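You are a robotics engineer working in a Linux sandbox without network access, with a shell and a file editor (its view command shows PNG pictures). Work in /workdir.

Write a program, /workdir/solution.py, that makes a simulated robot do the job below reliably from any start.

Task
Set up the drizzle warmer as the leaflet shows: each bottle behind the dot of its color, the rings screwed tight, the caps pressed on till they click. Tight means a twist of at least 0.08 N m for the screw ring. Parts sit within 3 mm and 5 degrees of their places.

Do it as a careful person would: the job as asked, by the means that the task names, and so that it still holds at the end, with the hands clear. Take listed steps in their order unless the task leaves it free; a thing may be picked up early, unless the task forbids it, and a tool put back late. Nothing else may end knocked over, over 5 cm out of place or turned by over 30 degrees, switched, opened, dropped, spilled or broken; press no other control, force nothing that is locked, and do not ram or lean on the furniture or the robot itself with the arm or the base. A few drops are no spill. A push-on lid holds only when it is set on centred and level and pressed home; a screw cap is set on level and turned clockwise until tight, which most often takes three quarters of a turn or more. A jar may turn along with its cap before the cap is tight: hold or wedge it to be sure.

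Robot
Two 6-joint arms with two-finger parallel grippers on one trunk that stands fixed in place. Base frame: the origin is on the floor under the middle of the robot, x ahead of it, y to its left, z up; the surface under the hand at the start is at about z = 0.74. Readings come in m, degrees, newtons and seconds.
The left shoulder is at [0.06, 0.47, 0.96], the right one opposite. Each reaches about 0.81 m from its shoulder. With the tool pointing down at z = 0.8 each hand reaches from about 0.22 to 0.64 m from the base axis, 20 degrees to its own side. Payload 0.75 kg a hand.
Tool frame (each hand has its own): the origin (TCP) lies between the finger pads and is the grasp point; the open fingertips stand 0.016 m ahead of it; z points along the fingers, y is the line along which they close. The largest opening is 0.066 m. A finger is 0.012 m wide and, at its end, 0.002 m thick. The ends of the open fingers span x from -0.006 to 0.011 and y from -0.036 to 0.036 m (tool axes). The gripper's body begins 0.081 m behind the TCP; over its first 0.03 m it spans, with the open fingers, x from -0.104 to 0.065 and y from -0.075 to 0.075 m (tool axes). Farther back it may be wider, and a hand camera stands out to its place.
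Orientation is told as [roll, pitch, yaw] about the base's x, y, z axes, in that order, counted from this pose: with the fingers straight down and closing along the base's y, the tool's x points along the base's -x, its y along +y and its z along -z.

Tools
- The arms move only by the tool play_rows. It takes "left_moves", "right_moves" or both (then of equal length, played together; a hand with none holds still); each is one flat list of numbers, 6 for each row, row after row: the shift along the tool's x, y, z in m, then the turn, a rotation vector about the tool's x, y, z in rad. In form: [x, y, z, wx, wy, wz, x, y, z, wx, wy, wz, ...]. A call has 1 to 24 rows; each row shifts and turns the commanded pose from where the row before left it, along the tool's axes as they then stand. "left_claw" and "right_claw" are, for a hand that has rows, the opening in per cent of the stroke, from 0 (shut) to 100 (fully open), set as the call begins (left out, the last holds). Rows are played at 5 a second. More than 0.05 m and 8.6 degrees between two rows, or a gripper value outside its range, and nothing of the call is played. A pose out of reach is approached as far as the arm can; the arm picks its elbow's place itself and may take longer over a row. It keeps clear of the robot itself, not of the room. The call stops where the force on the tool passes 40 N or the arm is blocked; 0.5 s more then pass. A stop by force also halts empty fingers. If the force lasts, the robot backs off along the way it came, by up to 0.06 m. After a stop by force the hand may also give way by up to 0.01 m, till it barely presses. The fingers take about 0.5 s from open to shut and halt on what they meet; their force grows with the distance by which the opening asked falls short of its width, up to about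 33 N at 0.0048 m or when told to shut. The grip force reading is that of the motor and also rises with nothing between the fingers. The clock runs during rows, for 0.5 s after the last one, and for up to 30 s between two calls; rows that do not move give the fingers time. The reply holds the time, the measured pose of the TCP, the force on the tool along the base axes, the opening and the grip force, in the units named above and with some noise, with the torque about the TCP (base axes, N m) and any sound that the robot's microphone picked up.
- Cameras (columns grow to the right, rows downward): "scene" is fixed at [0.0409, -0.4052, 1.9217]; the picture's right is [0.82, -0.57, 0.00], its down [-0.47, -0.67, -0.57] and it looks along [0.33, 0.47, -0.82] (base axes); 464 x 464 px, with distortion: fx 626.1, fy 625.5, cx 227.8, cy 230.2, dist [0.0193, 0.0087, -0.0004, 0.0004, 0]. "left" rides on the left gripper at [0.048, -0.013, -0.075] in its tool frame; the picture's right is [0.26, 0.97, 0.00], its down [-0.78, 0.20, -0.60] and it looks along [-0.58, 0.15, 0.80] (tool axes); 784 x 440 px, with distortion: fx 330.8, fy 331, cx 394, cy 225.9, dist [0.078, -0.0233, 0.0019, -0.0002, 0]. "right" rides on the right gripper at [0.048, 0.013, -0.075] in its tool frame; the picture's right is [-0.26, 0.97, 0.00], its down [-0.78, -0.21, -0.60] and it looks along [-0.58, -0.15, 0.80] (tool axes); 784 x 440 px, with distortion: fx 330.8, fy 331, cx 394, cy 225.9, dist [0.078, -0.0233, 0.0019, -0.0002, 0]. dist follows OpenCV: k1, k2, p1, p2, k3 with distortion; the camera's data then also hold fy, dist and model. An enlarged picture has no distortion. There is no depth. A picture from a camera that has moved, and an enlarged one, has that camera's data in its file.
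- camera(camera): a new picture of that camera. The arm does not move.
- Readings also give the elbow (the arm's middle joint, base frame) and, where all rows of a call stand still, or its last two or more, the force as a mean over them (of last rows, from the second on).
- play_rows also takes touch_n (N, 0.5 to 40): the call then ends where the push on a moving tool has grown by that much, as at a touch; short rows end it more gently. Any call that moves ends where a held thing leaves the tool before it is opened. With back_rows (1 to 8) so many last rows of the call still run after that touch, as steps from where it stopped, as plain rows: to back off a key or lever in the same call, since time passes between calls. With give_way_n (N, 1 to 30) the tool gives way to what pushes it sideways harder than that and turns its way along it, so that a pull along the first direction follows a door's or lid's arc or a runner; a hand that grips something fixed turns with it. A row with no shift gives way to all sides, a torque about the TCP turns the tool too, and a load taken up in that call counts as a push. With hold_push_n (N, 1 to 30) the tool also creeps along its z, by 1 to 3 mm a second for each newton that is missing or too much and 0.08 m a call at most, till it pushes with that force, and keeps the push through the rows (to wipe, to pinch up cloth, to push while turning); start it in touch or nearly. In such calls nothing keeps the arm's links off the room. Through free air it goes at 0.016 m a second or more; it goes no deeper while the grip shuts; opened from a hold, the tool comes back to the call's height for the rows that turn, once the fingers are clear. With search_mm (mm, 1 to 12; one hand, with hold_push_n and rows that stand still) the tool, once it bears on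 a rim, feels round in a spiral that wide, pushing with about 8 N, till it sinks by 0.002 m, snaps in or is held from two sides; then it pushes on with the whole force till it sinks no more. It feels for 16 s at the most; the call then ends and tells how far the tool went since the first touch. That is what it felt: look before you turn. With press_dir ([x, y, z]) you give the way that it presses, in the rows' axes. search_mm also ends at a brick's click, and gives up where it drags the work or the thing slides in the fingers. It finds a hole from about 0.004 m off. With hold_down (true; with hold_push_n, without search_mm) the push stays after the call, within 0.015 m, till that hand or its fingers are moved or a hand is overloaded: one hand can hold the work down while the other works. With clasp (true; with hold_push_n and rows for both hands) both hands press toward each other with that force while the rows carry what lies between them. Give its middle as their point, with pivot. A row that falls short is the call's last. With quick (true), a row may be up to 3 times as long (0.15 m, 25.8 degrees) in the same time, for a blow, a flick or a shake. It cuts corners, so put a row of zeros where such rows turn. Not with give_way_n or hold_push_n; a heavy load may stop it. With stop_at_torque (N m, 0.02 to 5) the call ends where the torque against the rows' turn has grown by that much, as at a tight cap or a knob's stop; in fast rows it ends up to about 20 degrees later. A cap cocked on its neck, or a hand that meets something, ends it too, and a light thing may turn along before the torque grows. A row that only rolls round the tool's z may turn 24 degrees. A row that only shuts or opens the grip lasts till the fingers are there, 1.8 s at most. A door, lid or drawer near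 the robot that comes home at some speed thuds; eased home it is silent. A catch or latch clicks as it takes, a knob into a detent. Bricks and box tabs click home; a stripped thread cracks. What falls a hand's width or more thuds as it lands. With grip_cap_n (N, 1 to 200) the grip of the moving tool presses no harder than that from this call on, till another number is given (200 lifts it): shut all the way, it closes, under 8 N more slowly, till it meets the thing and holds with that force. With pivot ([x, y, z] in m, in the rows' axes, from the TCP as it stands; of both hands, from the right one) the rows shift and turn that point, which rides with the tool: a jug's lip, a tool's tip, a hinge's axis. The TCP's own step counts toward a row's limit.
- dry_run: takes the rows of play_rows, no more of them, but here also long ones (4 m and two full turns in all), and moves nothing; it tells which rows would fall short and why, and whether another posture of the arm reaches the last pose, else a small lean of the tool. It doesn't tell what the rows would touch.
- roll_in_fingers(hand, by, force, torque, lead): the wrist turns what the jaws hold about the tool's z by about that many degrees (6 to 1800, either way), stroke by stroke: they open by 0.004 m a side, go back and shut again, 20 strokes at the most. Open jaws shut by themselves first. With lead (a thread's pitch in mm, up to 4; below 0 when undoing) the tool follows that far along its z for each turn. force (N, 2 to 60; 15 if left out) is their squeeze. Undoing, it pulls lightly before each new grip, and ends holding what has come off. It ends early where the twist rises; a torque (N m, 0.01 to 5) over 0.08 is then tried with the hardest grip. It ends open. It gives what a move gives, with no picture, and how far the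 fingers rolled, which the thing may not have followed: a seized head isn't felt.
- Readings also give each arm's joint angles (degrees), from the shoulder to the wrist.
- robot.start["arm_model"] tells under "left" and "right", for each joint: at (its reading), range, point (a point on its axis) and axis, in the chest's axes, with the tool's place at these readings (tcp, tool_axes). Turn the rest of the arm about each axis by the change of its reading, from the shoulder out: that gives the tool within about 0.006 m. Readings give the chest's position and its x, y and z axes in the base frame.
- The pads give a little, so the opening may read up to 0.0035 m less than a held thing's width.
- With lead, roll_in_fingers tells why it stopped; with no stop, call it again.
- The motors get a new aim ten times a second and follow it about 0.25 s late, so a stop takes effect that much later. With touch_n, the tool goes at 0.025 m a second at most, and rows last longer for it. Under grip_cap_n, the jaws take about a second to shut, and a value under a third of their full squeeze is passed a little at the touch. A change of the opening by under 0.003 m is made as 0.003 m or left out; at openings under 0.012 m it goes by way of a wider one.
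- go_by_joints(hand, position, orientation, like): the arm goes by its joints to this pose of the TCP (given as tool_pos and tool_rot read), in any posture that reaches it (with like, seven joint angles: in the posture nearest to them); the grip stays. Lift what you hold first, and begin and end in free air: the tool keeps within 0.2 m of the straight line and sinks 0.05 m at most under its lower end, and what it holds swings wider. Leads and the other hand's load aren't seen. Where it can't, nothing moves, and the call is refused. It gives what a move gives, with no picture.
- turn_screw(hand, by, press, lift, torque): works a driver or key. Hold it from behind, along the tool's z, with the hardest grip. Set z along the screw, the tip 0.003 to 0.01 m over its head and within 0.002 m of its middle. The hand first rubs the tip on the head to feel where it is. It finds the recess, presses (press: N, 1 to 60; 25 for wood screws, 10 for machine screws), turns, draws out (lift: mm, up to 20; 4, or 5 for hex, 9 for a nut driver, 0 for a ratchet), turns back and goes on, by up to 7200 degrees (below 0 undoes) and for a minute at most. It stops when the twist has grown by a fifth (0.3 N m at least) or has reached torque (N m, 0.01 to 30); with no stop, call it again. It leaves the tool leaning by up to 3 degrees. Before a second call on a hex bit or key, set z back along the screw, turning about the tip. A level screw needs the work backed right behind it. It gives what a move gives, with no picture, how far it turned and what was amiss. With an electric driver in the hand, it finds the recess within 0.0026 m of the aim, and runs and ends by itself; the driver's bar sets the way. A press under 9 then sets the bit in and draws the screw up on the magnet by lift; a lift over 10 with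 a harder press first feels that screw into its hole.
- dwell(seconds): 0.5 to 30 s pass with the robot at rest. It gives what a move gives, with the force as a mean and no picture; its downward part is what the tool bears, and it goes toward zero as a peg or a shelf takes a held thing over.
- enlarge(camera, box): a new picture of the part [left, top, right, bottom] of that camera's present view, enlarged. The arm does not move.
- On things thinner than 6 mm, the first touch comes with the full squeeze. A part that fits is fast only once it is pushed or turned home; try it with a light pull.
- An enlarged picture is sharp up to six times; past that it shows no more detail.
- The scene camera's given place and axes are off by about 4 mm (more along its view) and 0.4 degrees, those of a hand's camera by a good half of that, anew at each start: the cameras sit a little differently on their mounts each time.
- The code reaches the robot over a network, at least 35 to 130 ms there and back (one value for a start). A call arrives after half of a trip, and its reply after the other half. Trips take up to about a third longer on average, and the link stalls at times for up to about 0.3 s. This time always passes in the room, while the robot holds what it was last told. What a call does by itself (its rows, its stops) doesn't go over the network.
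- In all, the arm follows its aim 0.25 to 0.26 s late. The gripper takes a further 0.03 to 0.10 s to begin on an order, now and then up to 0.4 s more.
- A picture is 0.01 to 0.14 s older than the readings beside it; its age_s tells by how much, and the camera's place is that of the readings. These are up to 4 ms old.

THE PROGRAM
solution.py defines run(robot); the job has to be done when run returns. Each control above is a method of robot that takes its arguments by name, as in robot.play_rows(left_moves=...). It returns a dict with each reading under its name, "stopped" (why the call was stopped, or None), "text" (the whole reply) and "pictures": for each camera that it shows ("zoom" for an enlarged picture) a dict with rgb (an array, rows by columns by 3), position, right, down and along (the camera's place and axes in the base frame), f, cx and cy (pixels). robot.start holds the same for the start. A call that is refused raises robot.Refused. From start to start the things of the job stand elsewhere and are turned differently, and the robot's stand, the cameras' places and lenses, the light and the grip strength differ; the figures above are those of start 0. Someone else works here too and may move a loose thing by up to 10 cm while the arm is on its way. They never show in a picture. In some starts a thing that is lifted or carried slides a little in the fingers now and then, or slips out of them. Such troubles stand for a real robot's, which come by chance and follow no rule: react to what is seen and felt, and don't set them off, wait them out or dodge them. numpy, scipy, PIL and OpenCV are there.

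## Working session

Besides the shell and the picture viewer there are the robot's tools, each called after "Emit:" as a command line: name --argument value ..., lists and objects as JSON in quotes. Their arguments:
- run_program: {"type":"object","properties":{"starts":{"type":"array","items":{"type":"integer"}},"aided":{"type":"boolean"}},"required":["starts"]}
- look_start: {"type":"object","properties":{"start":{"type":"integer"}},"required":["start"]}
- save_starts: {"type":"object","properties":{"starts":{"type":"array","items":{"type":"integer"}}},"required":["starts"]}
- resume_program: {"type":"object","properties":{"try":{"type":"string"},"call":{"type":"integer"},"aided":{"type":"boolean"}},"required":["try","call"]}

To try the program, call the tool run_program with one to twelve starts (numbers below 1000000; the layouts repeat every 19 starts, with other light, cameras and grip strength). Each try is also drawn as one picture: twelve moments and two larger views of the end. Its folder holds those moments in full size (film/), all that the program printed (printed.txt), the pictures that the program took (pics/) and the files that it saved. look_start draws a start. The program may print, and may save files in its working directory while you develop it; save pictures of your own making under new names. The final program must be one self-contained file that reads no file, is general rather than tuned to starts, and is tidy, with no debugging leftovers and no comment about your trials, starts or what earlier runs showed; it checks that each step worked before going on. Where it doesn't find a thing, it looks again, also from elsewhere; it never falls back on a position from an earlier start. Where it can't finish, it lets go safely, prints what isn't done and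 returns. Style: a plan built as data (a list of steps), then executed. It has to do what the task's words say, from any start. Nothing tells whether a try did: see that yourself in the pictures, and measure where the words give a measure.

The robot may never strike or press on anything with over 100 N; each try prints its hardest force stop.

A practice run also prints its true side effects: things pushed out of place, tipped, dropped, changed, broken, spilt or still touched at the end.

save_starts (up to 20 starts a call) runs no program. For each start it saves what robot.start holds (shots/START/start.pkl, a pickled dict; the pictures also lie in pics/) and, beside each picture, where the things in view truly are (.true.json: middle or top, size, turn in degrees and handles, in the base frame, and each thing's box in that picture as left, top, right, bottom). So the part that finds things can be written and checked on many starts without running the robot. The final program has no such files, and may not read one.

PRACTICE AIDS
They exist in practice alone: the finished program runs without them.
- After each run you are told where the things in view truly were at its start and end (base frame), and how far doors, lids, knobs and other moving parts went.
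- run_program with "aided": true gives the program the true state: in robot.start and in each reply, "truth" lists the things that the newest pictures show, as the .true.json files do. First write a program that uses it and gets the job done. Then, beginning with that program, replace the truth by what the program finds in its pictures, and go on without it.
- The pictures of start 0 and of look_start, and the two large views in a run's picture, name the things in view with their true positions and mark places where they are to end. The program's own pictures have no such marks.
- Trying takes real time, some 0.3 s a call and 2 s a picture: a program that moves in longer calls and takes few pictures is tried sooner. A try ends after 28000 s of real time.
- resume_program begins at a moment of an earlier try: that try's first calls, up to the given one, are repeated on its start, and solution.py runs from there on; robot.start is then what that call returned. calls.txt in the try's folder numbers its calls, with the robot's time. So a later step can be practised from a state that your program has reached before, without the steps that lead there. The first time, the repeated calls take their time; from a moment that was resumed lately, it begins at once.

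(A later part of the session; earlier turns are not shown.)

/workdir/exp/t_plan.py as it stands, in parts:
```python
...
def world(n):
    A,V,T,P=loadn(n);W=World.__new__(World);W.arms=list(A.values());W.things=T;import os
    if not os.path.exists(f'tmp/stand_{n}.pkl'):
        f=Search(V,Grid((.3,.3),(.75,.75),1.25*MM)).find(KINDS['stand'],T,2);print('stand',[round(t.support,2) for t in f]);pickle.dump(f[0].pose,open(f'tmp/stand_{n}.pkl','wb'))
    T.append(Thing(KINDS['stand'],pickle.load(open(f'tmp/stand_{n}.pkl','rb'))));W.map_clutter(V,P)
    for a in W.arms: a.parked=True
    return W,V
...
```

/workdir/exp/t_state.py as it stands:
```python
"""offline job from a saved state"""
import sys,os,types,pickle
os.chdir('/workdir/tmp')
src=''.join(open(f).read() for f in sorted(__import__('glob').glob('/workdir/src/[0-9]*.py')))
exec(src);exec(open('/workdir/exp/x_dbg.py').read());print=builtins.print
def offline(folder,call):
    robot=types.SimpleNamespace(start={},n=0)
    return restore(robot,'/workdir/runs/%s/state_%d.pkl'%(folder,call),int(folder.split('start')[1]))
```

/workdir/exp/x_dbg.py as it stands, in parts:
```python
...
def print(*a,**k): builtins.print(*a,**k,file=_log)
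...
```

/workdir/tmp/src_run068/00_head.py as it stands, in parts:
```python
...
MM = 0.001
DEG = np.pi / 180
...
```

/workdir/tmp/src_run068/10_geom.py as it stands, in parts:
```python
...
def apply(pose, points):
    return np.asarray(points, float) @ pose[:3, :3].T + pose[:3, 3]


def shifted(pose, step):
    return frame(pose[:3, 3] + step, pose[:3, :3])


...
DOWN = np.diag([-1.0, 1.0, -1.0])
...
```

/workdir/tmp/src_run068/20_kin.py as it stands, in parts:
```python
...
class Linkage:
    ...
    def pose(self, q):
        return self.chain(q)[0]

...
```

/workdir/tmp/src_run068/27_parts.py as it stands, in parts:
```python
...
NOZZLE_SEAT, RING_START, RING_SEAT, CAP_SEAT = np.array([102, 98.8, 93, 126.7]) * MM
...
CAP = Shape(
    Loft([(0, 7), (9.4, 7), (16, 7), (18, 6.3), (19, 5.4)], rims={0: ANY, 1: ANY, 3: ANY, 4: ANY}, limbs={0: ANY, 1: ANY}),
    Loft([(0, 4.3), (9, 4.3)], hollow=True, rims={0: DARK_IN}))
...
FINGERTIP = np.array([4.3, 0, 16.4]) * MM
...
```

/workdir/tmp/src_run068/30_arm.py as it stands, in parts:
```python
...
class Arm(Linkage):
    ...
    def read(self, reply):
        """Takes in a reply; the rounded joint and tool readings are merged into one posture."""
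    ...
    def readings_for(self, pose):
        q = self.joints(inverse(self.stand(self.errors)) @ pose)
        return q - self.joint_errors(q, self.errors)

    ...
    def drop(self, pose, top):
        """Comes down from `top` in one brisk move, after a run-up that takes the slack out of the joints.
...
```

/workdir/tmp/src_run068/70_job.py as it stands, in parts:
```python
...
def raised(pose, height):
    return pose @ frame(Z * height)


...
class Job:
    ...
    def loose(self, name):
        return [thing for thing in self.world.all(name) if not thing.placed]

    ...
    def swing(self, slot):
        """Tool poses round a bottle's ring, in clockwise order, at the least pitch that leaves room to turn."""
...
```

View /workdir/runs/068_start142/film.png

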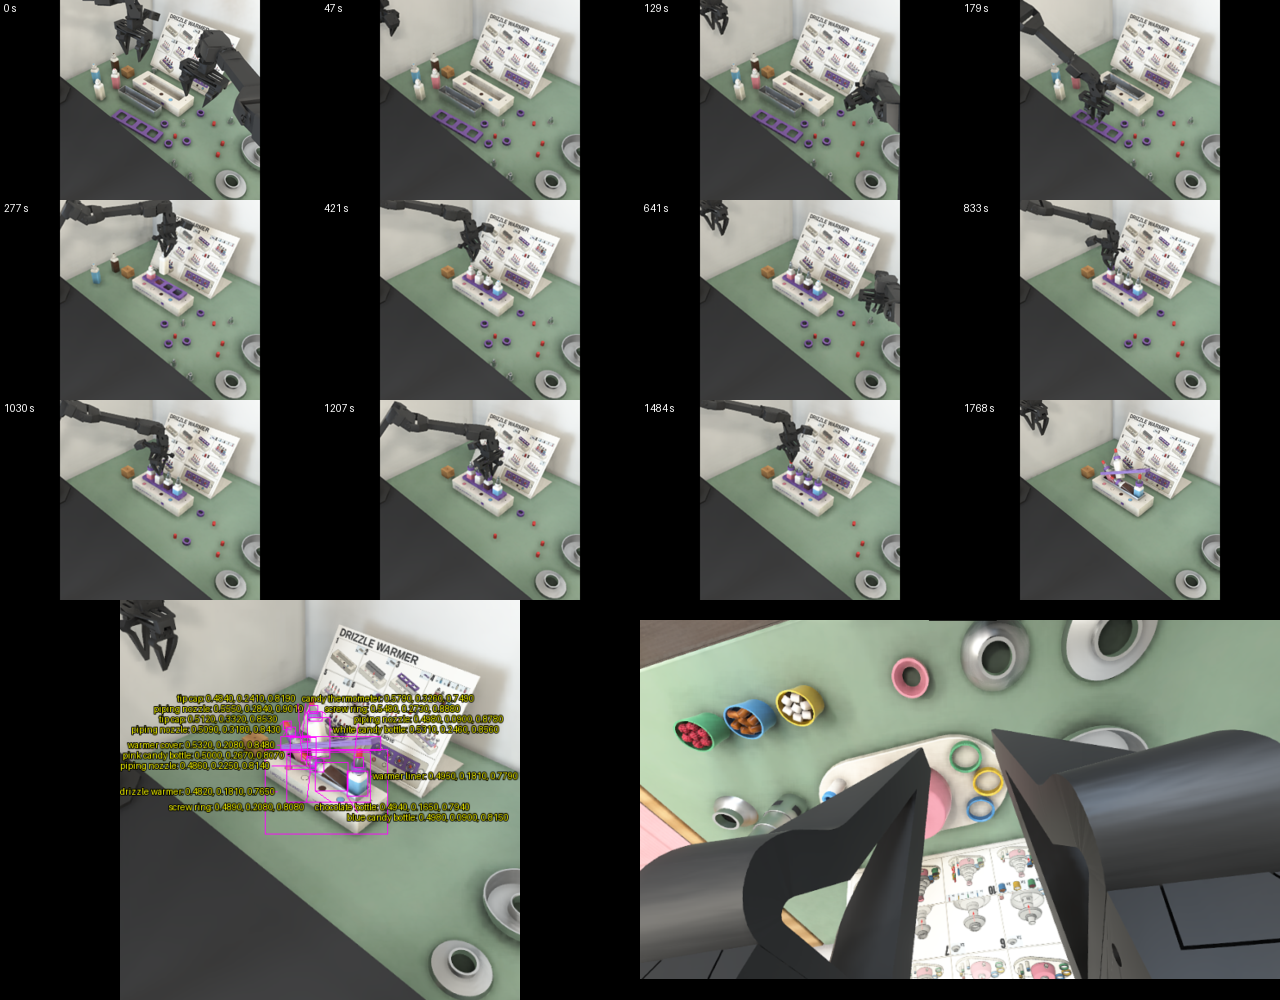

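```bash
cd /workdir && sed -n '1340,1380p' runs/068_start142/calls.txt; ls runs/068_start142/film runs/068_start142/pics | tail -40; sed -n '255,264p' runs/068_start142/log.txt; cat src/20_kin.py; cat src/55_route.py src/50_terrain.py
```

```text
1340 1701.0 s go_by_joints
1341 1701.8 s go_by_joints
1342 1702.7 s go_by_joints
1343 1703.5 s go_by_joints
1344 1704.4 s play_rows
1345 1705.2 s play_rows
1346 1706.0 s play_rows
1347 1706.8 s play_rows
1348 1707.7 s play_rows
1349 1708.5 s play_rows
1350 1709.3 s play_rows
1351 1710.2 s play_rows
1352 1711.0 s play_rows
1353 1711.8 s play_rows
1354 1712.6 s play_rows
1355 1713.4 s play_rows
1356 1714.4 s go_by_joints
1357 1716.4 s play_rows
1358 1718.0 s play_rows
1359 1720.6 s go_by_joints
1360 1722.5 s play_rows
1361 1723.6 s dwell
1362 1723.7 s enlarge
1363 1725.3 s go_by_joints
1364 1726.5 s dwell
1365 1726.6 s enlarge
1366 1728.1 s play_rows
1367 1730.1 s go_by_joints
1368 1731.2 s dwell
1369 1731.3 s enlarge
1370 1735.0 s go_by_joints
1371 1736.7 s play_rows
1372 1738.5 s go_by_joints
1373 1741.4 s go_by_joints
1374 1742.2 s go_by_joints
1375 1743.5 s play_rows
1376 1744.9 s play_rows
1377 1746.3 s go_by_joints
1378 1747.6 s play_rows
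1379 1749.0 s play_rows
1380 1750.4 s go_by_joints
633_zoom.json
633_zoom.png
651_zoom.json
651_zoom.png
659_zoom.json
659_zoom.png
663_zoom.json
663_zoom.png
667_zoom.json
667_zoom.png
673_zoom.json
673_zoom.png
688_zoom.json
688_zoom.png
712_zoom.json
712_zoom.png
780_zoom.json
780_zoom.png
783_zoom.json
783_zoom.png
786_zoom.json
786_zoom.png
792_zoom.json
792_zoom.png
804_zoom.json
804_zoom.png
824_zoom.json
824_zoom.png
892_zoom.json
892_zoom.png
895_zoom.json
895_zoom.png
899_zoom.json
899_zoom.png
905_zoom.json
905_zoom.png
920_zoom.json
920_zoom.png
942_zoom.json
942_zoom.png
    set_on [ 0.3 -0.1 -4.9] F [-2.0  1.7  2.7]
    pressed False [ 0.2  0.2  8.8] over [ 5.5 -0.0 20.1] [-7.1  7.5 17.4]
    f125 look_over bottle sup 0.61 sh 0.43 d [-0.4 -0.1 -0.4] [ 0.0 -0.0  2.7]
    f126 look_over bottle sup 0.77 sh 0.34 d [ 0.0 -0.1 -0.7] [ 0.0  0.0 -0.1]
    f127 look_over bottle sup 0.75 sh 0.43 d [ 0.2  0.2 -0.2] [ 0.0  0.0 -0.0]
    f128 look_over bottle sup 0.73 sh 0.38 d [ 0.6 -0.0 -0.1] [ 0.0 -0.0 -1.3]
    f129 look_over nozzle sup 0.69 sh 0.17 d [ 0.5 -0.5  0.1] [-1.2 -1.0  0.0]
    f130 look_over ring sup 0.59 sh 0.87 d [-0.3 -0.2  0.0] [ 0.1  0.3 -0.0]
    f131 look_over cap sup 0.56 sh 1.00 d [-0.6 -0.6  0.9] [-1.1  0.6  0.0]
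    yaw 2.6 of -90.0
# ---------------------------------------------------------------------------------------------
# Arm kinematics
# ---------------------------------------------------------------------------------------------

UPPER_ARM = np.array([0.05955, 0.0, 0.3])
FOREARM = 0.3
HAND = 0.1997
FULL_SPAN = 0.6
JOINT_LOW = np.array([-170, -95, 28, -165, 8, -170]) * DEG
JOINT_HIGH = np.array([170, 69, 170, 165, 122, 170]) * DEG
SHOULDER_STOP = 67.5 * DEG
LUMPED_MASSES = (1.0, 0.8, 0.9)


class Linkage:
    """Joints: azimuth, shoulder, elbow, forearm roll, wrist pitch, tool spin."""

    def __init__(self, shoulder):
        self.shoulder = np.asarray(shoulder, float)

    def chain(self, q):
        """Tool pose, and the axis and a point of every joint."""
        base = turn(Z * q[0])
        elbow = self.shoulder + base @ turn(Y * q[1]) @ UPPER_ARM
        forearm = base @ turn(Y * (q[1] + q[2]))
        wrist = elbow + forearm[:, 2] * FOREARM
        rolled = forearm @ turn(Z * q[3])
        tool = rolled @ turn(Y * q[4]) @ turn(Z * q[5])
        axes = np.array([Z, base[:, 1], base[:, 1], forearm[:, 2], rolled[:, 1], tool[:, 2]])
        points = np.array([self.shoulder, self.shoulder, elbow, wrist, wrist, wrist])
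        return frame(wrist + tool[:, 2] * HAND, tool), axes, points

    def pose(self, q):
        return self.chain(q)[0]

    def jacobian(self, q):
        tool, axes, points = self.chain(q)
        return np.vstack([np.cross(axes, tool[:3, 3] - points).T, axes.T])

    def gravity(self, q):
        """Rough torque of the arm's own weight on every joint."""
        tool, axes, points = self.chain(q)
        places = (points[2], points[3], points[3] + tool[:3, 2] * HAND / 2)
        torque = np.zeros(6)
        for mass, place, joints in zip(LUMPED_MASSES, places, (2, 3, 6)):
            torque[:joints] -= 9.8 * mass * np.cross(axes, place - points)[:joints, 2]
        return torque

    def wrist(self, pose):
        return pose[..., :3, 3] - HAND * pose[..., :3, 2]

    def elbow(self, q):
        return self.shoulder + Rotation.from_euler("ZY", q[..., :2]).apply(UPPER_ARM)

    def joints(self, pose):
        """Elbow-up postures for tool poses; the arm is stretched toward one out of reach."""
        x, y, z = (self.wrist(pose) - self.shoulder).T
        upper, bend = norm(UPPER_ARM), np.arctan2(UPPER_ARM[0], UPPER_ARM[2])
        span = np.clip(np.sqrt(x * x + y * y + z * z), 0.02, upper + FOREARM - 1e-6)
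        azimuth = np.arctan2(y, x)
        shoulder = (np.arctan2(np.hypot(x, y), z) - bend
                    - np.arccos((upper ** 2 + span ** 2 - FOREARM ** 2) / (2 * upper * span)))
        elbow = np.arccos((span ** 2 - upper ** 2 - FOREARM ** 2) / (2 * upper * FOREARM)) + bend
        forearm = Rotation.from_euler("ZY", np.stack([azimuth, shoulder + elbow], -1))
        wrist = forearm.inv().as_matrix() @ pose[..., :3, :3]
        return np.stack([azimuth, shoulder, elbow, np.arctan2(wrist[..., 1, 2], wrist[..., 0, 2]),
                         np.arccos(np.clip(wrist[..., 2, 2], -1, 1)),
                         np.arctan2(wrist[..., 2, 1], -wrist[..., 2, 0])], -1)

    def within_reach(self, pose):
        """The pose, drawn in toward the shoulder if it is too far out."""
        reach = self.wrist(pose) - self.shoulder
        excess = norm(reach[:2]) - np.sqrt(max(FULL_SPAN ** 2 - reach[2] ** 2, 0))
        return shifted(pose, -unit(reach * [1, 1, 0]) * max(excess, 0))


# ---------------------------------------------------------------------------------------------
# Choosing grasps, and where to set a part down in between when no single grasp will do
# ---------------------------------------------------------------------------------------------

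STEEPEST = 53 * DEG
HOP_COST = 4.0


def way_out(kind, pose):
    """The direction in which the open fingers slide off a part."""
    return pose[:3, 2] if kind.shape.long else Z


def strain(arm, poses):
    """How awkward every tool pose is for the arm; infinite if it is out of reach."""
    q = arm.joints(poses) - arm.errors[:6]
    margins = np.minimum(q - JOINT_LOW, JOINT_HIGH - q)
    cost = (np.maximum(1 - margins / (25 * DEG), 0) ** 2).sum(1) * 2 + 0.15 * (q[:, [3, 5]] ** 2).sum(1)
    return np.where(margins.min(1) > 0, cost, np.inf)


def pose_costs(arm, poses, opening, terrain, rise):
    """What it costs to come from the offset `rise` onto every tool pose; near a failed one, more."""
    tilt = np.arccos(np.clip(-poses[:, 2, 2], -1, 1))
    before = poses + frame(rise) - np.eye(4)
    cost = np.maximum(strain(arm, poses), strain(arm, before)) + (tilt / (35 * DEG)) ** 2
    for failed in arm.shunned:
        cost += 8 * np.exp(-((poses - failed) ** 2 * [3, 3, 3, 1000]).sum((1, 2)))
    fine = np.isfinite(cost)
    if fine.any():
        room = np.min([terrain.room(arm, some[fine], opening) for some in [poses] + [before] * (norm(rise[:2]) > 5 * MM)], 0)
        cost[fine] += np.where(room > 0, (np.maximum(9 * MM - room, 0) / (3.5 * MM)) ** 2, np.inf)
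    return cost


class Choices:
    """For a part at one pose: the best hold of every family for every arm, and what it costs.

    The line along which the fingers close on a short part may slope by up to `slope`.
    """

    def __init__(self, arms, kind, pose, terrain, rise, slope=5 * DEG):
        self.pose = pose
        tools = pose @ kind.tools
        slopes = abs(tools[:, 2, 1]) * (not kind.shape.long)
        level = (-tools[:, 2, 2] > np.cos(STEEPEST)) & (slopes < np.sin(slope))
        costs = np.full((len(arms), len(tools)), np.inf)
        for cost, arm in zip(costs, arms):
            for opening in set(kind.openings[level]):
                some = level & (kind.openings == opening)
                cost[some] = pose_costs(arm, tools[some], opening, terrain, way_out(kind, pose) * rise)
        by_family = (costs + np.where(slopes > np.sin(5 * DEG), 3 + 15 * slopes, 0))[:, kind.families]
        self.cost = by_family.min(2)
        self.hold = kind.families[np.arange(len(kind.families)), by_family.argmin(2)]


class Move:
    """One pick and put: `hold` takes the part; held as `final` is, it is to come to `target`.

    `station` is the pose in which it then comes to rest, or None if the target is its seat.
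    """

    def __init__(self, thing, arm, hold, final, target, cost, station=None):
        self.thing, self.arm, self.hold, self.final = thing, arm, hold, final
        self.target, self.cost, self.station = target, cost, station


def route(arms, thing, start, finish, stations=(), may_arrive=True):
    """The first move on the cheapest way from `start` to `finish` (Choices), by way of any stations.

    At a station a part may be let go leaning by one pitch step; it then rocks onto its foot.
    A part that does not lie flat on the table is always set down there first.
    """
    kind = thing.kind
    holding, makeshift, pitch = np.array([(hold.cost, hold.grip.makeshift, hold.pitch - kind.pitch)
                                          for hold in (kind.holds[k] for k in kind.families[:, 0])]).T
    arrive = finish.cost + np.where(makeshift, np.inf, (pitch / (22 * DEG)) ** 2 + (np.minimum(abs(pitch), 53 * DEG) / (38 * DEG)) ** 6)
    ways = np.full((*arrive.shape, 1), np.inf)
    if stations:
        picks = np.array([station.cost for station in stations])
        puts = picks[..., kind.neighbours[kind.shut]] + [0, 1.5, 1.5]
        for _ in range(3):
            ahead = (picks + holding + np.minimum(arrive, ways.min(2))).min((1, 2))
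            ways = (puts + ahead[:, None, None, None] + HOP_COST).transpose(1, 2, 0, 3).reshape(*arrive.shape, -1)
    totals = start.cost + holding + np.array([arrive + (0 if may_arrive and thing.at_rest else np.inf), ways.min(2)])
    stops, a, family = np.unravel_index(totals.argmin(), totals.shape)
    hold = kind.holds[start.hold[a, family]]
    if not stops:
        return Move(thing, arms[a], hold, kind.holds[finish.hold[a, family]], finish.pose, totals.min())
    index, step = divmod(ways[a, family].argmin(), 3)
    station, family = stations[index], kind.shut[family]
    put = kind.holds[station.hold[a, kind.neighbours[family, step]]]
    final = next(h for h in (kind.holds[k] for k in kind.families[family]) if h.facing == put.facing)
    return Move(thing, arms[a], hold, final, station.pose @ put.tool @ inverse(final.tool), totals.min(), station.pose)


# ---------------------------------------------------------------------------------------------
# Keeping clear of things
# ---------------------------------------------------------------------------------------------

AREA = Grid((0.16, -0.36), (0.8, 0.8), 1.25 * MM)
REACHES = np.array([0, 1, 2, 3, 5, 8, 12, 18, 26])
FAR = REACHES[-1] * AREA.cell


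def lattice(*axes):
    return np.array(list(itertools.product(*axes))) * MM


FINGER_POINTS = np.vstack([
    lattice(np.linspace(np.interp(z, (-71, -48, 16.4), (-31, -24, -0.9)), np.interp(z, (-50, -37, 16.4), (28, 20, 9.4)), 4),
            (np.interp(z, (-48, 16.4), (6, 0)), np.interp(z, (-48, 16.4), (29, 2))), [z])
    for z in (16.4, 13, 9, 4, -2, -9, -17, -26, -36, -47, -58, -70)])
PALM_POINTS = np.vstack([
    lattice((-31, -11, 9, 28), np.linspace(-80, 80, 9), (-72, -100)),
    *[lattice([x], (-24, -14, -4), [z]) for x, z in ((40, -80), (56, -70), (65, -83), (53, -93))],
    lattice(np.linspace(-120, -45, 5), (-35, -12, 12, 35), (-95, -145)),
    lattice((-35, 0, 35), (-35, 35), np.linspace(-120, -225, 5)),
    lattice((-40, 40), [0], np.linspace(-120, -225, 5))])
PALM_PAD, FOREARM_PAD, SWEEP_GAP = 1 * MM, 40 * MM, 16 * MM
STRAY = 0.11
TRUNK_FRONT, TRUNK_HEIGHT = 0.186, 98


def arm_points(arm, poses, opening, load=np.zeros((0, 3))):
    """Points on load, fingers, palm and forearm for every tool pose, and how thickly each is padded."""
    finger = FINGER_POINTS + Y * opening / 2
    hand = np.vstack([load, finger, finger * [1, -1, 1], PALM_POINTS * [1, arm.mirror, 1]])
    wrists, shares = arm.wrist(poses)[:, None], np.linspace(0, 1, 12)[:, None]
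    forearm = wrists + shares * (arm.elbow(arm.joints(poses))[:, None] - wrists)
    pads = np.repeat([0, PALM_PAD, FOREARM_PAD], [len(load) + 2 * len(finger), len(PALM_POINTS), len(shares)])
    return np.hstack([hand @ poses[:, :3, :3].transpose(0, 2, 1) + poses[:, None, :3, 3], forearm]), pads


class Terrain:
    """A map of how high things stand (in mm), from the robot's trunk to the wall on its left.

    A lost thing may lie anywhere near where it was last, and on top of anything there.
    """

    def __init__(self, clutter, things, wall):
        heights, self.wall = clutter.copy(), wall
        heights[AREA.floor[..., 0] < TRUNK_FRONT] = TRUNK_HEIGHT
        for thing in (thing for thing in things if not thing.lost):
            points = thing.points
            tops = np.ceil((points[:, 2] - TABLE) / MM)
            corners = np.rint((points[:, :2] - AREA.low) / AREA.cell * 8).astype(np.int32)
            own = np.zeros_like(heights)
            for top in np.arange(tops.max(), 0, -3)[::-1]:
                cv2.fillConvexPoly(own, cv2.convexHull(corners[tops > top - 3]), int(top), shift=3)
            heights = np.maximum(heights, own)
        strays = np.zeros_like(heights)
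        for thing in (thing for thing in things if thing.lost):
            shape, near = thing.kind.shape, thing.covers(AREA.floor, STRAY)
            strays[near] = np.maximum(strays[near], int(max(shape.height, min(2 * shape.radius, 0.07)) / MM))
        heights, layers = heights + strays, []
        for step in range(1, REACHES[-1] + 1):
            heights = cv2.dilate(heights, cv2.getStructuringElement(cv2.MORPH_CROSS if step % 3 else cv2.MORPH_RECT, (3, 3)))
            if step in REACHES:
                layers.append(heights)
        self.layers = np.stack(layers, -1)

    def gaps(self, points, wall_slack=0.0):
        """Distance from points to the nearest thing; beyond FAR only the height above things counts."""
        rows, columns = AREA.cells(points)
        gaps, tallest = self.wall + wall_slack - points[..., 1], self.layers[rows, columns, -1]
        near = (tallest > 0) & (points[..., 2] < TABLE + tallest * MM + 2 * FAR)
        tops = self.layers[rows[near], columns[near]]
        above = np.maximum(points[near][:, 2:] - TABLE - tops * MM, 0)
        gaps[near] = np.minimum(gaps[near], np.where(tops > 0, np.hypot(REACHES[:-1] * AREA.cell, above), 1).min(1))
        return gaps

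    def room(self, arm, poses, opening):
        """For every tool pose, the arm's least clearance; that of the palm counts only half."""
        points, pads = arm_points(arm, poses, opening)
        points[..., 2] -= np.maximum(pads - PALM_PAD, 0)
        floor = points[..., 2] - TABLE
        floor = np.where(pads > 0, floor, np.where(floor > 0.8 * MM, 1, 0))
        return ((np.minimum(self.gaps(points), floor) - np.minimum(pads, PALM_PAD)) * np.where(pads > 0, 0.55, 1)).min(1)

    def passable(self, arm, poses):
        """Whether the arm, as it is loaded, can sweep through these poses."""
        points, pads = arm_points(arm, poses, arm.opening, *([arm.load.points] if arm.load else []))
        points[..., 2] -= np.maximum(pads - PALM_PAD, 0)
        gaps = np.minimum(self.gaps(points, SWEEP_GAP), points[..., 2] - TABLE)
        return (gaps - np.minimum(pads, PALM_PAD)).min() > SWEEP_GAP
```

```bash
cd /workdir && ls -a runs/068_start142 | grep -v '^f[0-9]'; cat > exp/t_push.py <<'EOF'
exec(open('/workdir/exp/t_state.py').read())
folder,call,slot=sys.argv[1],int(sys.argv[2]),int(sys.argv[3])
job=offline(folder,call);arm=job.world.arms[0]
st=job.stacks[slot]
if 'cap' not in st:
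    cap=job.loose('cap')[0];cap.pose=raised(st['bottle'].pose,CAP_SEAT);cap.placed=True;st['cap']=cap
poses=job.swing(slot);print(len(poses))
for side in (.5,.25,.75):
    goal=poses[int(len(poses)*side)];goal=shifted(goal,apply(st['cap'].pose,Z*CAP.height)-apply(goal,FINGERTIP));top=shifted(goal,Z*.015)
    print('goal',goal[:3,3]/MM,goal[:3,2]*10,arm.readings_for(shifted(goal,Z*.03))/DEG)
    arm.q=arm.readings_for(shifted(goal,Z*.03));arm.trim=np.zeros(6)
    def jump(q): print('   jump',q/DEG,arm.pose(q)[:3,3]/MM,Rotation.from_matrix(arm.pose(q)[:3, :3] @ DOWN).as_euler("xyz", degrees=True));return True
    arm.jump=jump
    arm.drop(shifted(goal,Z*.005),top)
print(arm.errors[:6]/DEG)
EOF
python exp/t_push.py 068_start142 1279 3; python exp/t_push.py 059_start32 1397 1; python - <<'EOF'
import json,glob
for f in sorted(glob.glob('/workdir/runs/068_start142/pics/13*json'))[-4:]: print(f,open(f).read()[:700].replace('\n',' '))
EOF
```

```text
.
..
calls.txt
film
film.png
log.txt
pics
printed.txt
solution.py
state_0.pkl
state_1105.pkl
state_1149.pkl
state_1211.pkl
state_1279.pkl
state_129.pkl
state_1376.pkl
state_1379.pkl
state_1382.pkl
state_1385.pkl
state_1388.pkl
state_165.pkl
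state_206.pkl
state_249.pkl
state_299.pkl
state_339.pkl
state_378.pkl
state_462.pkl
state_537.pkl
state_619.pkl
state_734.pkl
state_844.pkl
state_88.pkl
state_955.pkl
61
goal [ 499.8   95.2  922.0] [  0.0   0.0 -10.0] [-40.8  60.4  11.5   0.1 108.0  -0.3]
   jump [-40.8  52.1  24.6   0.1  99.2  -0.3] [ 498.7   91.2  967.6] [  0.1  -4.2 -40.5]
   jump [-40.8  53.7  26.8   0.1  98.0  -0.3] [ 497.7   92.1  940.0] [  0.1  -1.6 -40.5]
   jump [-40.8  56.1  23.9   0.1  99.2  -0.3] [ 499.3   90.8  930.5] [  0.1  -0.8 -40.5]
    drop miss [  2.6  -2.2 -23.9]
goal [ 500.1  100.5  922.0] [  0.0   0.0 -10.0] [-40.4  60.4  11.5   0.1 108.1 -74.9]
   jump [-40.4  51.1  26.4   0.1  98.4 -74.9] [ 500.3   95.4  968.0] [-4.0 -1.1 34.5]
   jump [-40.4  52.7  28.6   0.1  97.2 -74.9] [ 499.1   96.4  940.4] [-1.5 -0.5 34.5]
   jump [-40.4  53.8  28.4   0.1  97.1 -74.9] [ 499.6   96.0  930.5] [-0.8 -0.3 34.5]
    drop miss [  0.4  -0.3 -24.8]
goal [ 494.7   94.2  922.0] [  0.0   0.0 -10.0] [-41.3  60.4  11.5   0.1 108.1  74.3]
   jump [-41.2  51.1  26.4   0.1  98.4  74.3] [ 494.8   89.1  968.0] [   4.0   -1.0 -115.5]
   jump [-41.2  52.7  28.6   0.1  97.2  74.3] [ 493.7   90.1  940.3] [   1.5   -0.3 -115.5]
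   jump [-41.2  53.8  28.3   0.1  97.1  74.3] [ 494.2   89.7  930.4] [   0.8   -0.1 -115.5]
    drop miss [  0.4  -0.4 -24.8]
[ 0.2 -0.1 -0.0  0.1  0.2  0.2]
57
goal [ 593.5  226.0  922.5] [  0.0   0.0 -10.0] [-23.3  60.4  11.6  -2.9 109.9  -7.9]
   jump [-23.3 -15.2 160.4  -1.6  32.7  -3.7] [ 203.1  405.0  819.1] [ -1.0  -2.0 -18.3]
   jump [-23.3 -13.6 162.6  -1.6  31.5  -3.7] [ 187.3  411.9  808.7] [ -0.8   0.6 -18.2]
   jump [-23.3  62.3  11.4  -2.9 107.5  -7.9] [ 585.8  232.5  931.8] [ -2.6   1.6 -16.4]
    drop miss [ 10.1  -4.7 -21.4]
goal [ 591.7  230.7  922.5] [  0.0   0.0 -10.0] [-23.0  60.3  11.6  -2.9 110.0 -77.5]
   jump [-23.0 -15.7 161.3  -1.6  32.4 -73.4] [ 199.7  407.5  818.0] [-2.2  0.3 51.7]
   jump [-23.0 -14.1 163.5  -1.6  31.2 -73.4] [ 183.8  414.3  807.7] [  0.3   0.9  51.7]
   jump [-23.0  62.2  11.4  -2.9 107.6 -77.5] [ 586.9  235.8  932.7] [  0.6   3.0  53.7]
    drop miss [  7.3  -3.3 -22.4]
goal [ 589.7  222.8  922.5] [  0.0   0.0 -10.0] [-23.8  60.3  11.6  -2.9 110.0  61.7]
   jump [-23.8 -15.5 160.9  -1.6  32.5  65.8] [ 200.3  404.9  818.4] [  1.5  -1.7 -88.3]
   jump [-23.8 -13.9 163.1  -1.6  31.3  65.8] [ 184.6  412.0  808.1] [ -0.8  -0.5 -88.3]
   jump [-23.8  62.2  11.4  -2.9 107.6  61.7] [ 583.8  228.6  932.3] [ -2.4  -1.9 -86.3]
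    drop miss [  8.4  -3.9 -22.0]
[-1.3  0.3 -0.2  2.9 -2.0 -2.2]
/workdir/runs/068_start142/pics/1348_zoom.json {"position": [0.4855, -0.1129, 0.8808], "right": [0.3265, -0.9412, -0.0869], "down": [-0.9451, -0.3266, -0.0134], "along": [-0.0159, 0.0865, -0.9961], "f": 1551.2, "cx": 350.3, "cy": 459.0, "age_s": 0.014}
/workdir/runs/068_start142/pics/1362_zoom.json {"position": [0.3434, -0.0649, 0.7884], "right": [-0.9639, -0.1933, 0.1831], "down": [0.1645, 0.1081, 0.9804], "along": [-0.2093, 0.9751, -0.0724], "f": 1262.0, "cx": 408.6, "cy": 467.3, "age_s": 0.03}
/workdir/runs/068_start142/pics/1380_zoom.json {"position": [0.2975, 0.068, 0.8702], "right": [0.7096, 0.7038, -0.0321], "down": [0.5228, -0.4954, 0.6938], "along": [0.4724, -0.5092, -0.7194], "f": 1460.8, "cx": 363.6, "cy": 739.6, "age_s": 0.03}
/workdir/runs/068_start142/pics/1392_zoom.json {"position": [0.4541, 0.1095, 1.015], "right": [0.3891, 0.9206, -0.032], "down": [0.6726, -0.2602, 0.6927], "along": [0.6294, -0.2911, -0.7205], "f": 578.4, "cx": 386.0, "cy": 369.9, "age_s": 0.022}
```

```bash
cd /workdir && grep -n -A75 '^== 9 ' runs/068_start136/log.txt | cut -c1-170 | head -130
```

```text
69:== 9 nozzle onto bottle 1 call 391 t 447 cpu 57 mem 288
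70-  take nozzle left [ 308.2   21.0  756.3] lean 0 pitch 0  cost 0.0 -> seat call 391
71-    f25 take nozzle sup 0.66 sh 1.00 d [-0.4  0.4  0.1] [ 0.0  0.0  0.0]
72-    took 18.6 off [-0.1  0.0 -0.8]
73-    f26 check_hold nozzle sup 0.86 sh 0.78 d [-0.5  0.3  0.9] [ 0.1 -0.5  0.0]
74-    f27 sight_top neck sup 0.84 sh 0.97 d [-1.9  1.0 -0.0] [ 0.0  0.0  0.0]
75-    set_on [ 0.3  0.2 -6.5] F [ 2.4 -0.5  4.7]
76-    f28 check_hold nozzle sup 0.85 sh 0.78 d [-0.1 -0.0  0.5] [ 0.1  0.3  0.0]
77-    f29 look_over bottle sup 0.65 sh 0.48 d [ 0.7 -0.6 -0.6] [-0.1  0.1 -0.2]
78-    f30 look_over bottle sup 0.77 sh 0.49 d [ 0.1 -0.4  0.1] [-0.0 -0.0  1.3]
79-    f31 look_over bottle sup 0.72 sh 0.47 d [ 0.3  0.1 -0.4] [-0.0 -0.0 -0.9]
80-    f32 look_over bottle sup 0.72 sh 0.48 d [ 0.1 -0.3 -0.3] [-0.0 -0.0 -1.0]
81-    f33 look_over nozzle sup 0.63 sh 1.00 d [ 0.9 -0.2 -0.5] [ 0.5  0.4 -0.0]
82-    yaw -0.6 of -86.8
83-== 10 nozzle onto bottle 2 call 435 t 490 cpu 59 mem 282
84-  take nozzle right [ 264.1 -192.4  756.4] lean 0 pitch 0  cost 4.5 -> [276.2 -15.0 740.0] call 435
85-    f34 take nozzle sup 0.68 sh 1.00 d [-0.8  0.7  0.2] [ 0.0  0.0  0.0]
86-    took 18.6 off [ 0.0  0.0 -0.2]
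87-    f35 check_hold nozzle sup 0.90 sh 0.79 d [-0.5  0.1  1.2] [-0.3 -0.4 -0.0]
88-  take nozzle left [276.2 -15.0 756.5] lean 0 pitch 0  cost 0.2 -> seat call 469
89-    f36 take nozzle sup 0.70 sh 1.00 d [-0.7 -0.3  0.2] [ 0.0  0.0  0.0]
90-    took 18.4 off [-0.2  0.0 -0.6]
91-    f37 check_hold nozzle sup 0.87 sh 0.78 d [-0.7  0.4  1.2] [-0.1 -0.6  0.0]
92-    f38 sight_top neck sup 0.59 sh 1.00 d [ 0.3 -1.3 -0.1] [ 0.0  0.0  0.0]
93-    set_on [-0.4 -0.5 -6.6] F [ 2.9 -0.9  6.5]
94-    f39 check_hold nozzle sup 0.89 sh 0.77 d [-0.1  0.1  0.5] [ 0.5  0.2 -0.0]
95-    f40 look_over bottle sup 0.65 sh 0.47 d [ 1.1 -0.2 -1.0] [ 0.1 -0.1 -0.5]
96-    f41 look_over bottle sup 0.58 sh 0.46 d [-0.1  0.0 -0.1] [ 0.0 -0.0 -0.8]
97-    f42 look_over bottle sup 0.71 sh 0.47 d [ 0.2 -0.1 -0.3] [-0.0  0.0 -0.0]
98-    f43 look_over bottle sup 0.67 sh 0.45 d [ 0.1  0.0  0.1] [-0.0 -0.0 -0.4]
99-    f44 look_over nozzle sup 0.67 sh 1.00 d [ 0.8 -0.2 -0.7] [ 0.7  0.1 -0.0]
100-    yaw -1.0 of -86.8
101-== 11 nozzle onto bottle 3 call 514 t 575 cpu 62 mem 251
102-  take nozzle right [ 556.8 -159.4  756.6] lean 0 pitch 15  cost 4.8 -> [ 340.0   12.5  740.0] call 514
103-    f45 take nozzle sup 0.60 sh 1.00 d [-1.0 -0.4  0.2] [ 0.0  0.0  0.0]
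104-    took 18.6 off [-1.1  0.0 -1.6]
105-    f46 check_hold nozzle sup 0.87 sh 0.74 d [ 0.0  0.0  1.4] [ 0.0 -0.3  0.0]
106-  take nozzle left [ 340.0   12.5  756.5] lean 0 pitch 7  cost 0.2 -> seat call 545
107-    f47 take nozzle sup 0.71 sh 1.00 d [-0.2  1.4  0.3] [ 0.0  0.0  0.0]
108-    took 18.6 off [-0.0  0.0 -0.4]
109-    f48 check_hold nozzle sup 0.93 sh 0.77 d [-0.5  0.4  0.6] [-0.1 -0.5  0.0]
110-    f49 sight_top neck sup 0.90 sh 1.00 d [ 1.2 -1.0  0.0] [ 0.0  0.0  0.0]
111-    set_on [-0.3 -0.7 -6.5] F [ 2.2 -0.5  4.8]
112-    f50 check_hold nozzle sup 0.92 sh 0.76 d [-0.3  0.2  1.1] [ 0.3  0.0  0.0]
113-    f51 look_over bottle sup 0.64 sh 0.48 d [ 0.5 -0.6 -0.8] [-0.1  0.0 -3.2]
114-    f52 look_over bottle sup 0.71 sh 0.44 d [-0.5 -0.0 -0.4] [ 0.0  0.0 -0.1]
115-    f53 look_over bottle sup 0.74 sh 0.47 d [ 0.1  0.1 -0.1] [ 0.0  0.0 -0.8]
116-    f54 look_over bottle sup 0.74 sh 0.44 d [ 0.0  0.0 -0.1] [-0.0  0.0 -0.3]
117-    f55 look_over nozzle sup 0.67 sh 1.00 d [ 0.0 -0.6 -0.5] [-0.6  0.3 -0.0]
118-    yaw -3.6 of -86.8
119-== 12 nozzle onto bottle 4 call 599 t 666 cpu 66 mem 247
120-  take nozzle right [ 624.2 -104.5  756.5] lean 0 pitch 30  cost 7.6 -> [ 395.0   46.3  740.0] call 599
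121-    f56 take nozzle sup 0.53 sh 1.00 d [-0.4 -0.5  0.1] [ 0.0  0.0  0.0]
122-    drop miss [ 2.0  1.9  3.2]
123-    took 18.4 off [ 1.7  0.0 -0.1]
124-    f57 check_hold nozzle sup 0.85 sh 0.85 d [-0.3 -1.4  1.4] [-0.4 -0.4  0.0]
125-  take nozzle left [ 395.0   46.3  756.5] lean 0 pitch 15  cost 0.9 -> seat call 633
126-    f58 take nozzle sup 0.71 sh 1.00 d [-0.2  2.3  0.3] [ 0.0  0.0  0.0]
127-    took 18.4 off [-0.0  0.0 -0.2]
128-    f59 check_hold nozzle sup 0.90 sh 0.78 d [-0.6  0.4  0.9] [-0.3 -0.4 -0.0]
129-    f60 sight_top neck sup 0.86 sh 1.00 d [ 0.2 -0.2  0.0] [ 0.0  0.0  0.0]
130-    drop miss [ 1.2 -0.6  4.7]
131-    settle left [-1.1  0.7 -1.6]
132-    set_on [-0.2 -0.0 -6.5] F [-1.9  1.8  2.6]
133-    f61 check_hold nozzle sup 0.91 sh 0.76 d [-0.1  0.2  0.5] [ 0.0 -0.3 -0.0]
134-    f62 look_over bottle sup 0.63 sh 0.49 d [ 0.5 -0.5 -0.5] [-0.1  0.1  0.5]
135-    f63 look_over bottle sup 0.69 sh 0.48 d [ 0.4 -0.2 -0.2] [ 0.0 -0.0  1.4]
136-    f64 look_over bottle sup 0.74 sh 0.48 d [ 0.3  0.2 -0.5] [-0.0 -0.0 -0.5]
137-    f65 look_over bottle sup 0.80 sh 0.32 d [-0.1  0.1 -0.3] [-0.0 -0.0  0.2]
138-    f66 look_over nozzle sup 0.65 sh 1.00 d [-0.1 -0.2 -0.5] [-0.1  1.1 -0.0]
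139-    yaw 0.6 of -86.8
140-== 13 ring screwed tight on bottle 1 call 684 t 756 cpu 69 mem 238
141-  take ring left [315.4 -43.3 746.9] lean 0 pitch 7  cost 0.5 -> seat call 684
142-    f67 take ring sup 0.77 sh 1.00 d [-0.5  0.4  0.0] [ 0.0  0.0  0.0]
143-    took 31.2 off [ 0.4  0.0 -0.8]
144-    f68 check_hold ring sup 0.76 sh 0.83 d [ 0.6 -0.2  0.1] [-0.3 -0.6 -0.0]
```

View /workdir/runs/068_start136/film.png

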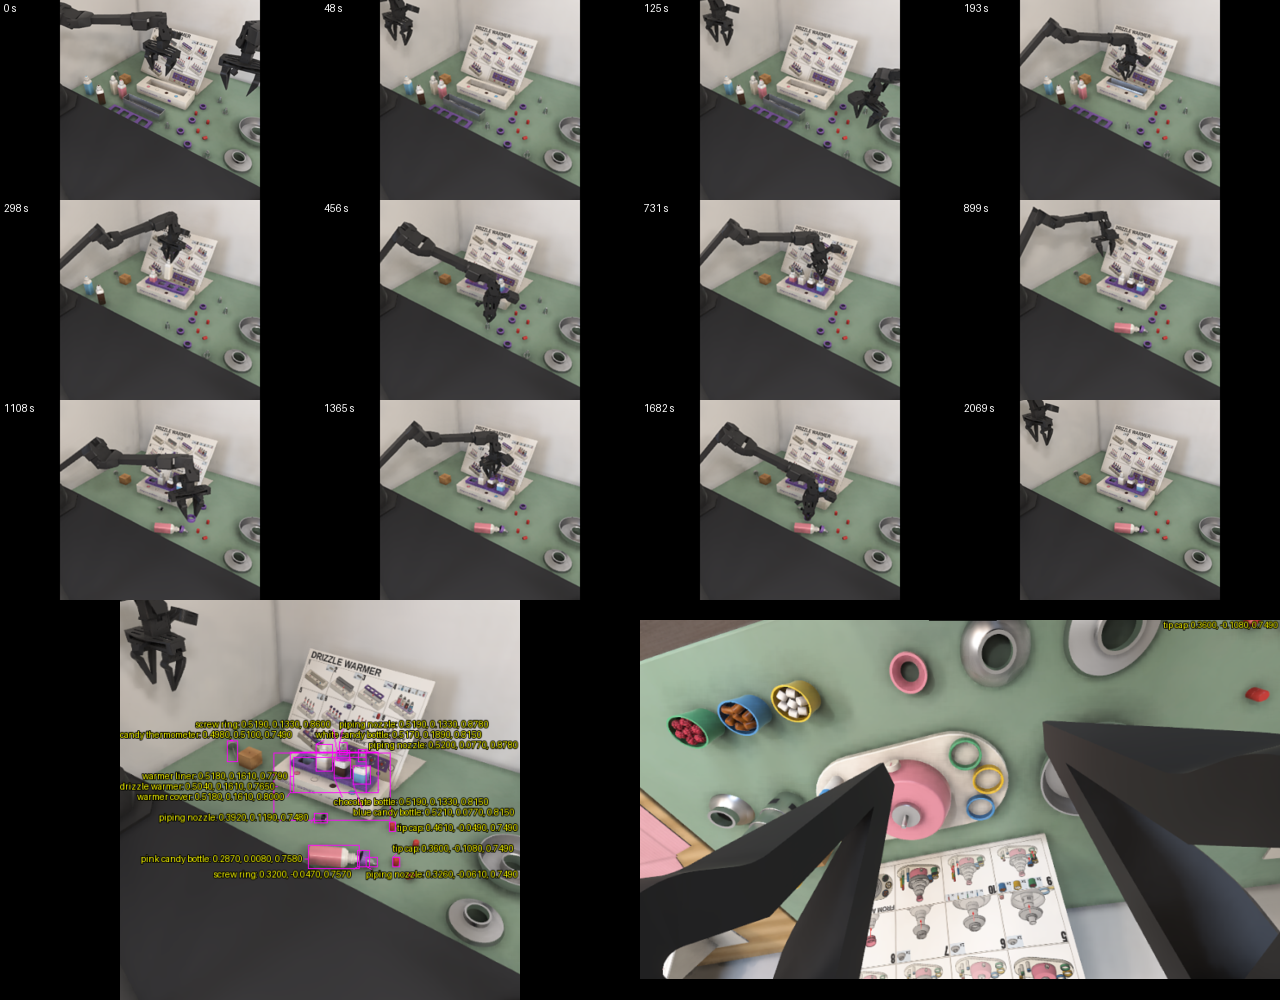

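```bash
cd /workdir && grep -n -A75 '^== 13 ' runs/068_start136/log.txt | cut -c1-200 | head -70; sed -n '700,790p' runs/068_start136/calls.txt | tr '\n' ';'
```

```text
140:== 13 ring screwed tight on bottle 1 call 684 t 756 cpu 69 mem 238
141-  take ring left [315.4 -43.3 746.9] lean 0 pitch 7  cost 0.5 -> seat call 684
142-    f67 take ring sup 0.77 sh 1.00 d [-0.5  0.4  0.0] [ 0.0  0.0  0.0]
143-    took 31.2 off [ 0.4  0.0 -0.8]
144-    f68 check_hold ring sup 0.76 sh 0.83 d [ 0.6 -0.2  0.1] [-0.3 -0.6 -0.0]
145-    f69 sight_top nozzle sup 0.75 sh 0.93 d [ 0.7 -0.1  0.1] [ 0.0  0.0  0.0]
146-    set_on [  0.3   0.4 -27.7] F [ 0.3 -0.7  3.5]
147-    lower miss [-1.1  0.3 -5.9] F [  1.1   0.4  11.2]
148-    f70 check_hold ring sup 0.63 sh 0.85 d [-0.8  0.3 -0.2] [-0.1 -1.0  0.0]
149-    f71 sight_top nozzle sup 0.15 sh 0.92 d [ 0.5  0.4 -0.0] [ 0.0  0.0  0.0]
150-ring screwed tight on bottle 1: the top of bottle 1 is not where it was
151-    f72 check_hold ring sup 0.37 sh 0.80 d [ 0.1  0.1  0.3] [-0.6 -0.5  0.0]
152-    f73 check_hold ring sup 0.42 sh 0.70 d [ 1.4 -2.6 -1.0] [15.3  9.4 -0.2]
153-    ! 732 left stopped (left hand): the force on the tool passed its limit at 40 N (the readings are from
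154-== 14 ring screwed tight on bottle 2 call 741 t 817 cpu 71 mem 250
155-    find warmer [(0.49, 0)]
156-  inspect warmer [ 516.7  164.5  765.0] True [ 516.6  165.3  765.0] lean 0
157-  take ring left [314.9 -42.9 746.9] lean 0 pitch 7  cost 0.5 -> seat call 755
158-    f74 take ring sup 0.44 sh 1.00 d [-0.0  0.2 -0.0] [ 0.0  0.0  0.0]
159-    took 29.6 off [-0.0  0.0 -1.1]
160-    f75 check_hold ring sup 0.40 sh 0.77 d [ 1.1 -0.4  0.7] [ 0.4  1.0  0.0]
161-    f76 check_hold ring sup 0.47 sh 0.84 d [-1.0  0.5  8.4] [-2.2 -4.7  0.0]
162-    f77 sight_top nozzle sup 0.08 sh 0.89 d [ 0.3  0.9 -0.0] [ 0.0  0.0  0.0]
163-ring screwed tight on bottle 2: the top of bottle 2 is not where it was
164-    f78 check_hold ring sup 0.42 sh 0.83 d [ 0.1 -0.3 -0.4] [-1.3 -0.4 -0.0]
165-    f79 check_hold ring sup 0.40 sh 0.85 d [-0.3  0.7  1.6] [-5.7 -3.2 -0.0]
166-    settle left [ 0.4 -0.0 -1.5]
167-    drop miss [-0.4  1.5 -5.9]
168-== 15 ring screwed tight on bottle 3 call 800 t 882 cpu 74 mem 331
169-    find warmer [(0.5, 0)]
170-  inspect warmer [ 516.6  165.3  765.0] True [ 516.3  165.2  764.9] lean 0
171-  take ring left [314.9 -42.7 746.9] lean 0 pitch 7  cost 0.5 -> seat call 814
172-    f80 take ring sup 0.45 sh 0.98 d [ 7.1 -7.0  0.0] [ 0.0  0.0  0.0]
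173-    opening 45.0
174-ring screwed tight on bottle 3: the ring is not where it was
175-== 16 ring screwed tight on bottle 4 call 823 t 910 cpu 76 mem 323
176-    find ring [(0.39, 0)]
177-    f81 sightings ring sup 0.00 sh 0.00 d [ 0.0  0.0  0.0] [ 0.0  0.0  0.0]
178-    find ring []
179-  inspect ring [314.9 -42.7 746.9] False [314.9 -42.7 746.9] lean 0
180-    find ring [(0.44, 180), (0.38, 0)]
181-    f82 sightings ring sup 0.00 sh 0.00 d [ 0.0  0.0  0.0] [ 0.0  0.0  0.0]
182-    find ring []
183-    find ring [(0.39, 0)]
184-    f83 sightings ring sup 0.00 sh 0.00 d [ 0.0  0.0  0.0] [ 0.0  0.0  0.0]
185-    find ring []
186-  inspect ring [323.6 -49.7 747.0] False [314.9 -42.7 746.9] lean 0
187-    find ring [(0.4, 90)]
188-    f84 sightings ring sup 0.00 sh 0.00 d [ 0.0  0.0  0.0] [ 0.0  0.0  0.0]
189-    find ring []
190-    find ring [(0.39, 90)]
191-    f85 sightings ring sup 0.00 sh 0.00 d [ 0.0  0.0  0.0] [ 0.0  0.0  0.0]
192-    find ring []
193-  inspect ring [309.5 -34.8 747.0] True [330.1 -49.0 756.3] lean 90
194-  take ring left [407.3 -53.2 746.9] lean 0 pitch 15  cost 2.0 -> seat call 905
195-    f86 take ring sup 0.78 sh 1.00 d [-0.4  0.2  0.2] [ 0.0  0.0  0.0]
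196-    took 31.8 off [ 0.0  0.0 -0.4]
197-    f87 check_hold ring sup 0.81 sh 0.85 d [ 0.6 -0.2 -1.0] [-0.7 -1.2  0.0]
198-    f88 sight_top nozzle sup 0.72 sh 0.80 d [ 0.4 -0.8  0.0] [ 0.0  0.0  0.0]
199-    drop miss [ 2.3  0.4  3.5]
200-    settle left [-1.2  0.6 -1.8]
201-    set_on [  0.8  -0.1 -25.9] F [ 1.2 -1.7  4.1]
202-    lower miss [-0.2  0.3 -1.5] F [-13.1  11.2   5.2]
203-    f89 sight_top spout sup 0.65 sh 0.66 d [ 0.3 -0.1  0.1] [ 0.0  0.0  0.0]
204-    drop miss [ 1.4 -1.1  3.7]
205-    settle left [ 1.4 -1.1  3.7]
206- 2:0.00 ring screwed tight on bottle 4: the fingers did not close on the ring of bottle 4
207:== 13 ring screwed tight on bottle 1 call 977 t 1092 cpu 90 mem 350
208-  take ring left [ 266.0 -104.8  746.9] lean 0 pitch -15  cost 3.0 -> seat call 977
209-    f90 take ring sup 0.73 sh 1.00 d [-0.9  0.2  0.2] [ 0.0  0.0  0.0]
700 774.8 s play_rows;701 776.1 s play_rows;702 778.2 s play_rows;703 779.7 s go_by_joints;704 780.8 s dwell;705 780.8 s enlarge;706 781.9 s go_by_joints;707 782.7 s go_by_joints;708 783.5 s go_by_joints;709 784.3 s go_by_joints;710 785.1 s go_by_joints;711 786.0 s go_by_joints;712 786.8 s go_by_joints;713 787.6 s go_by_joints;714 788.4 s go_by_joints;715 789.3 s go_by_joints;716 790.1 s go_by_joints;717 791.0 s go_by_joints;718 791.9 s play_rows;719 792.9 s play_rows;720 793.9 s play_rows;721 795.3 s play_rows;722 796.5 s play_rows;723 797.4 s go_by_joints;724 798.4 s dwell;725 798.5 s enlarge;726 800.2 s play_rows;727 801.5 s play_rows;728 803.0 s go_by_joints;729 806.0 s play_rows;730 807.1 s dwell;731 807.2 s enlarge;732 808.3 s go_by_joints;733 809.6 s go_by_joints;734 810.5 s go_by_joints;735 811.3 s go_by_joints;736 812.2 s go_by_joints;737 813.0 s go_by_joints;738 813.8 s go_by_joints;739 814.6 s go_by_joints;740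 815.8 s play_rows;741 817.2 s play_rows;742 819.0 s play_rows;743 821.0 s go_by_joints;744 822.0 s play_rows;745 823.1 s dwell;746 823.1 s camera;747 825.2 s go_by_joints;748 826.2 s dwell;749 826.3 s camera;750 828.1 s go_by_joints;751 829.2 s dwell;752 829.2 s camera;753 831.1 s go_by_joints;754 832.1 s dwell;755 832.2 s camera;756 835.1 s play_rows;757 836.3 s play_rows;758 838.6 s go_by_joints;759 840.9 s play_rows;760 842.0 s dwell;761 842.1 s enlarge;762 843.0 s go_by_joints;763 843.8 s go_by_joints;764 844.6 s go_by_joints;765 845.4 s go_by_joints;766 846.3 s go_by_joints;767 847.1 s go_by_joints;768 847.9 s go_by_joints;769 848.7 s go_by_joints;770 849.5 s go_by_joints;771 851.1 s play_rows;772 852.3 s play_rows;773 854.3 s play_rows;774 855.8 s go_by_joints;775 856.8 s dwell;776 856.9 s enlarge;777 858.7 s play_rows;778 860.0 s play_rows;779 861.5 s go_by_joints;780 864.6 s play_rows;781 865.7 s dwell;782 865.8 s enlarge;783 866.7 s go_by_joints;784 867.5 s go_by_joints;785 868.3 s go_by_joints;786 869.2 s go_by_joints;787 870.0 s go_by_joints;788 870.8 s go_by_joints;789 871.6 s go_by_joints;790 872.4 s go_by_joints;
```

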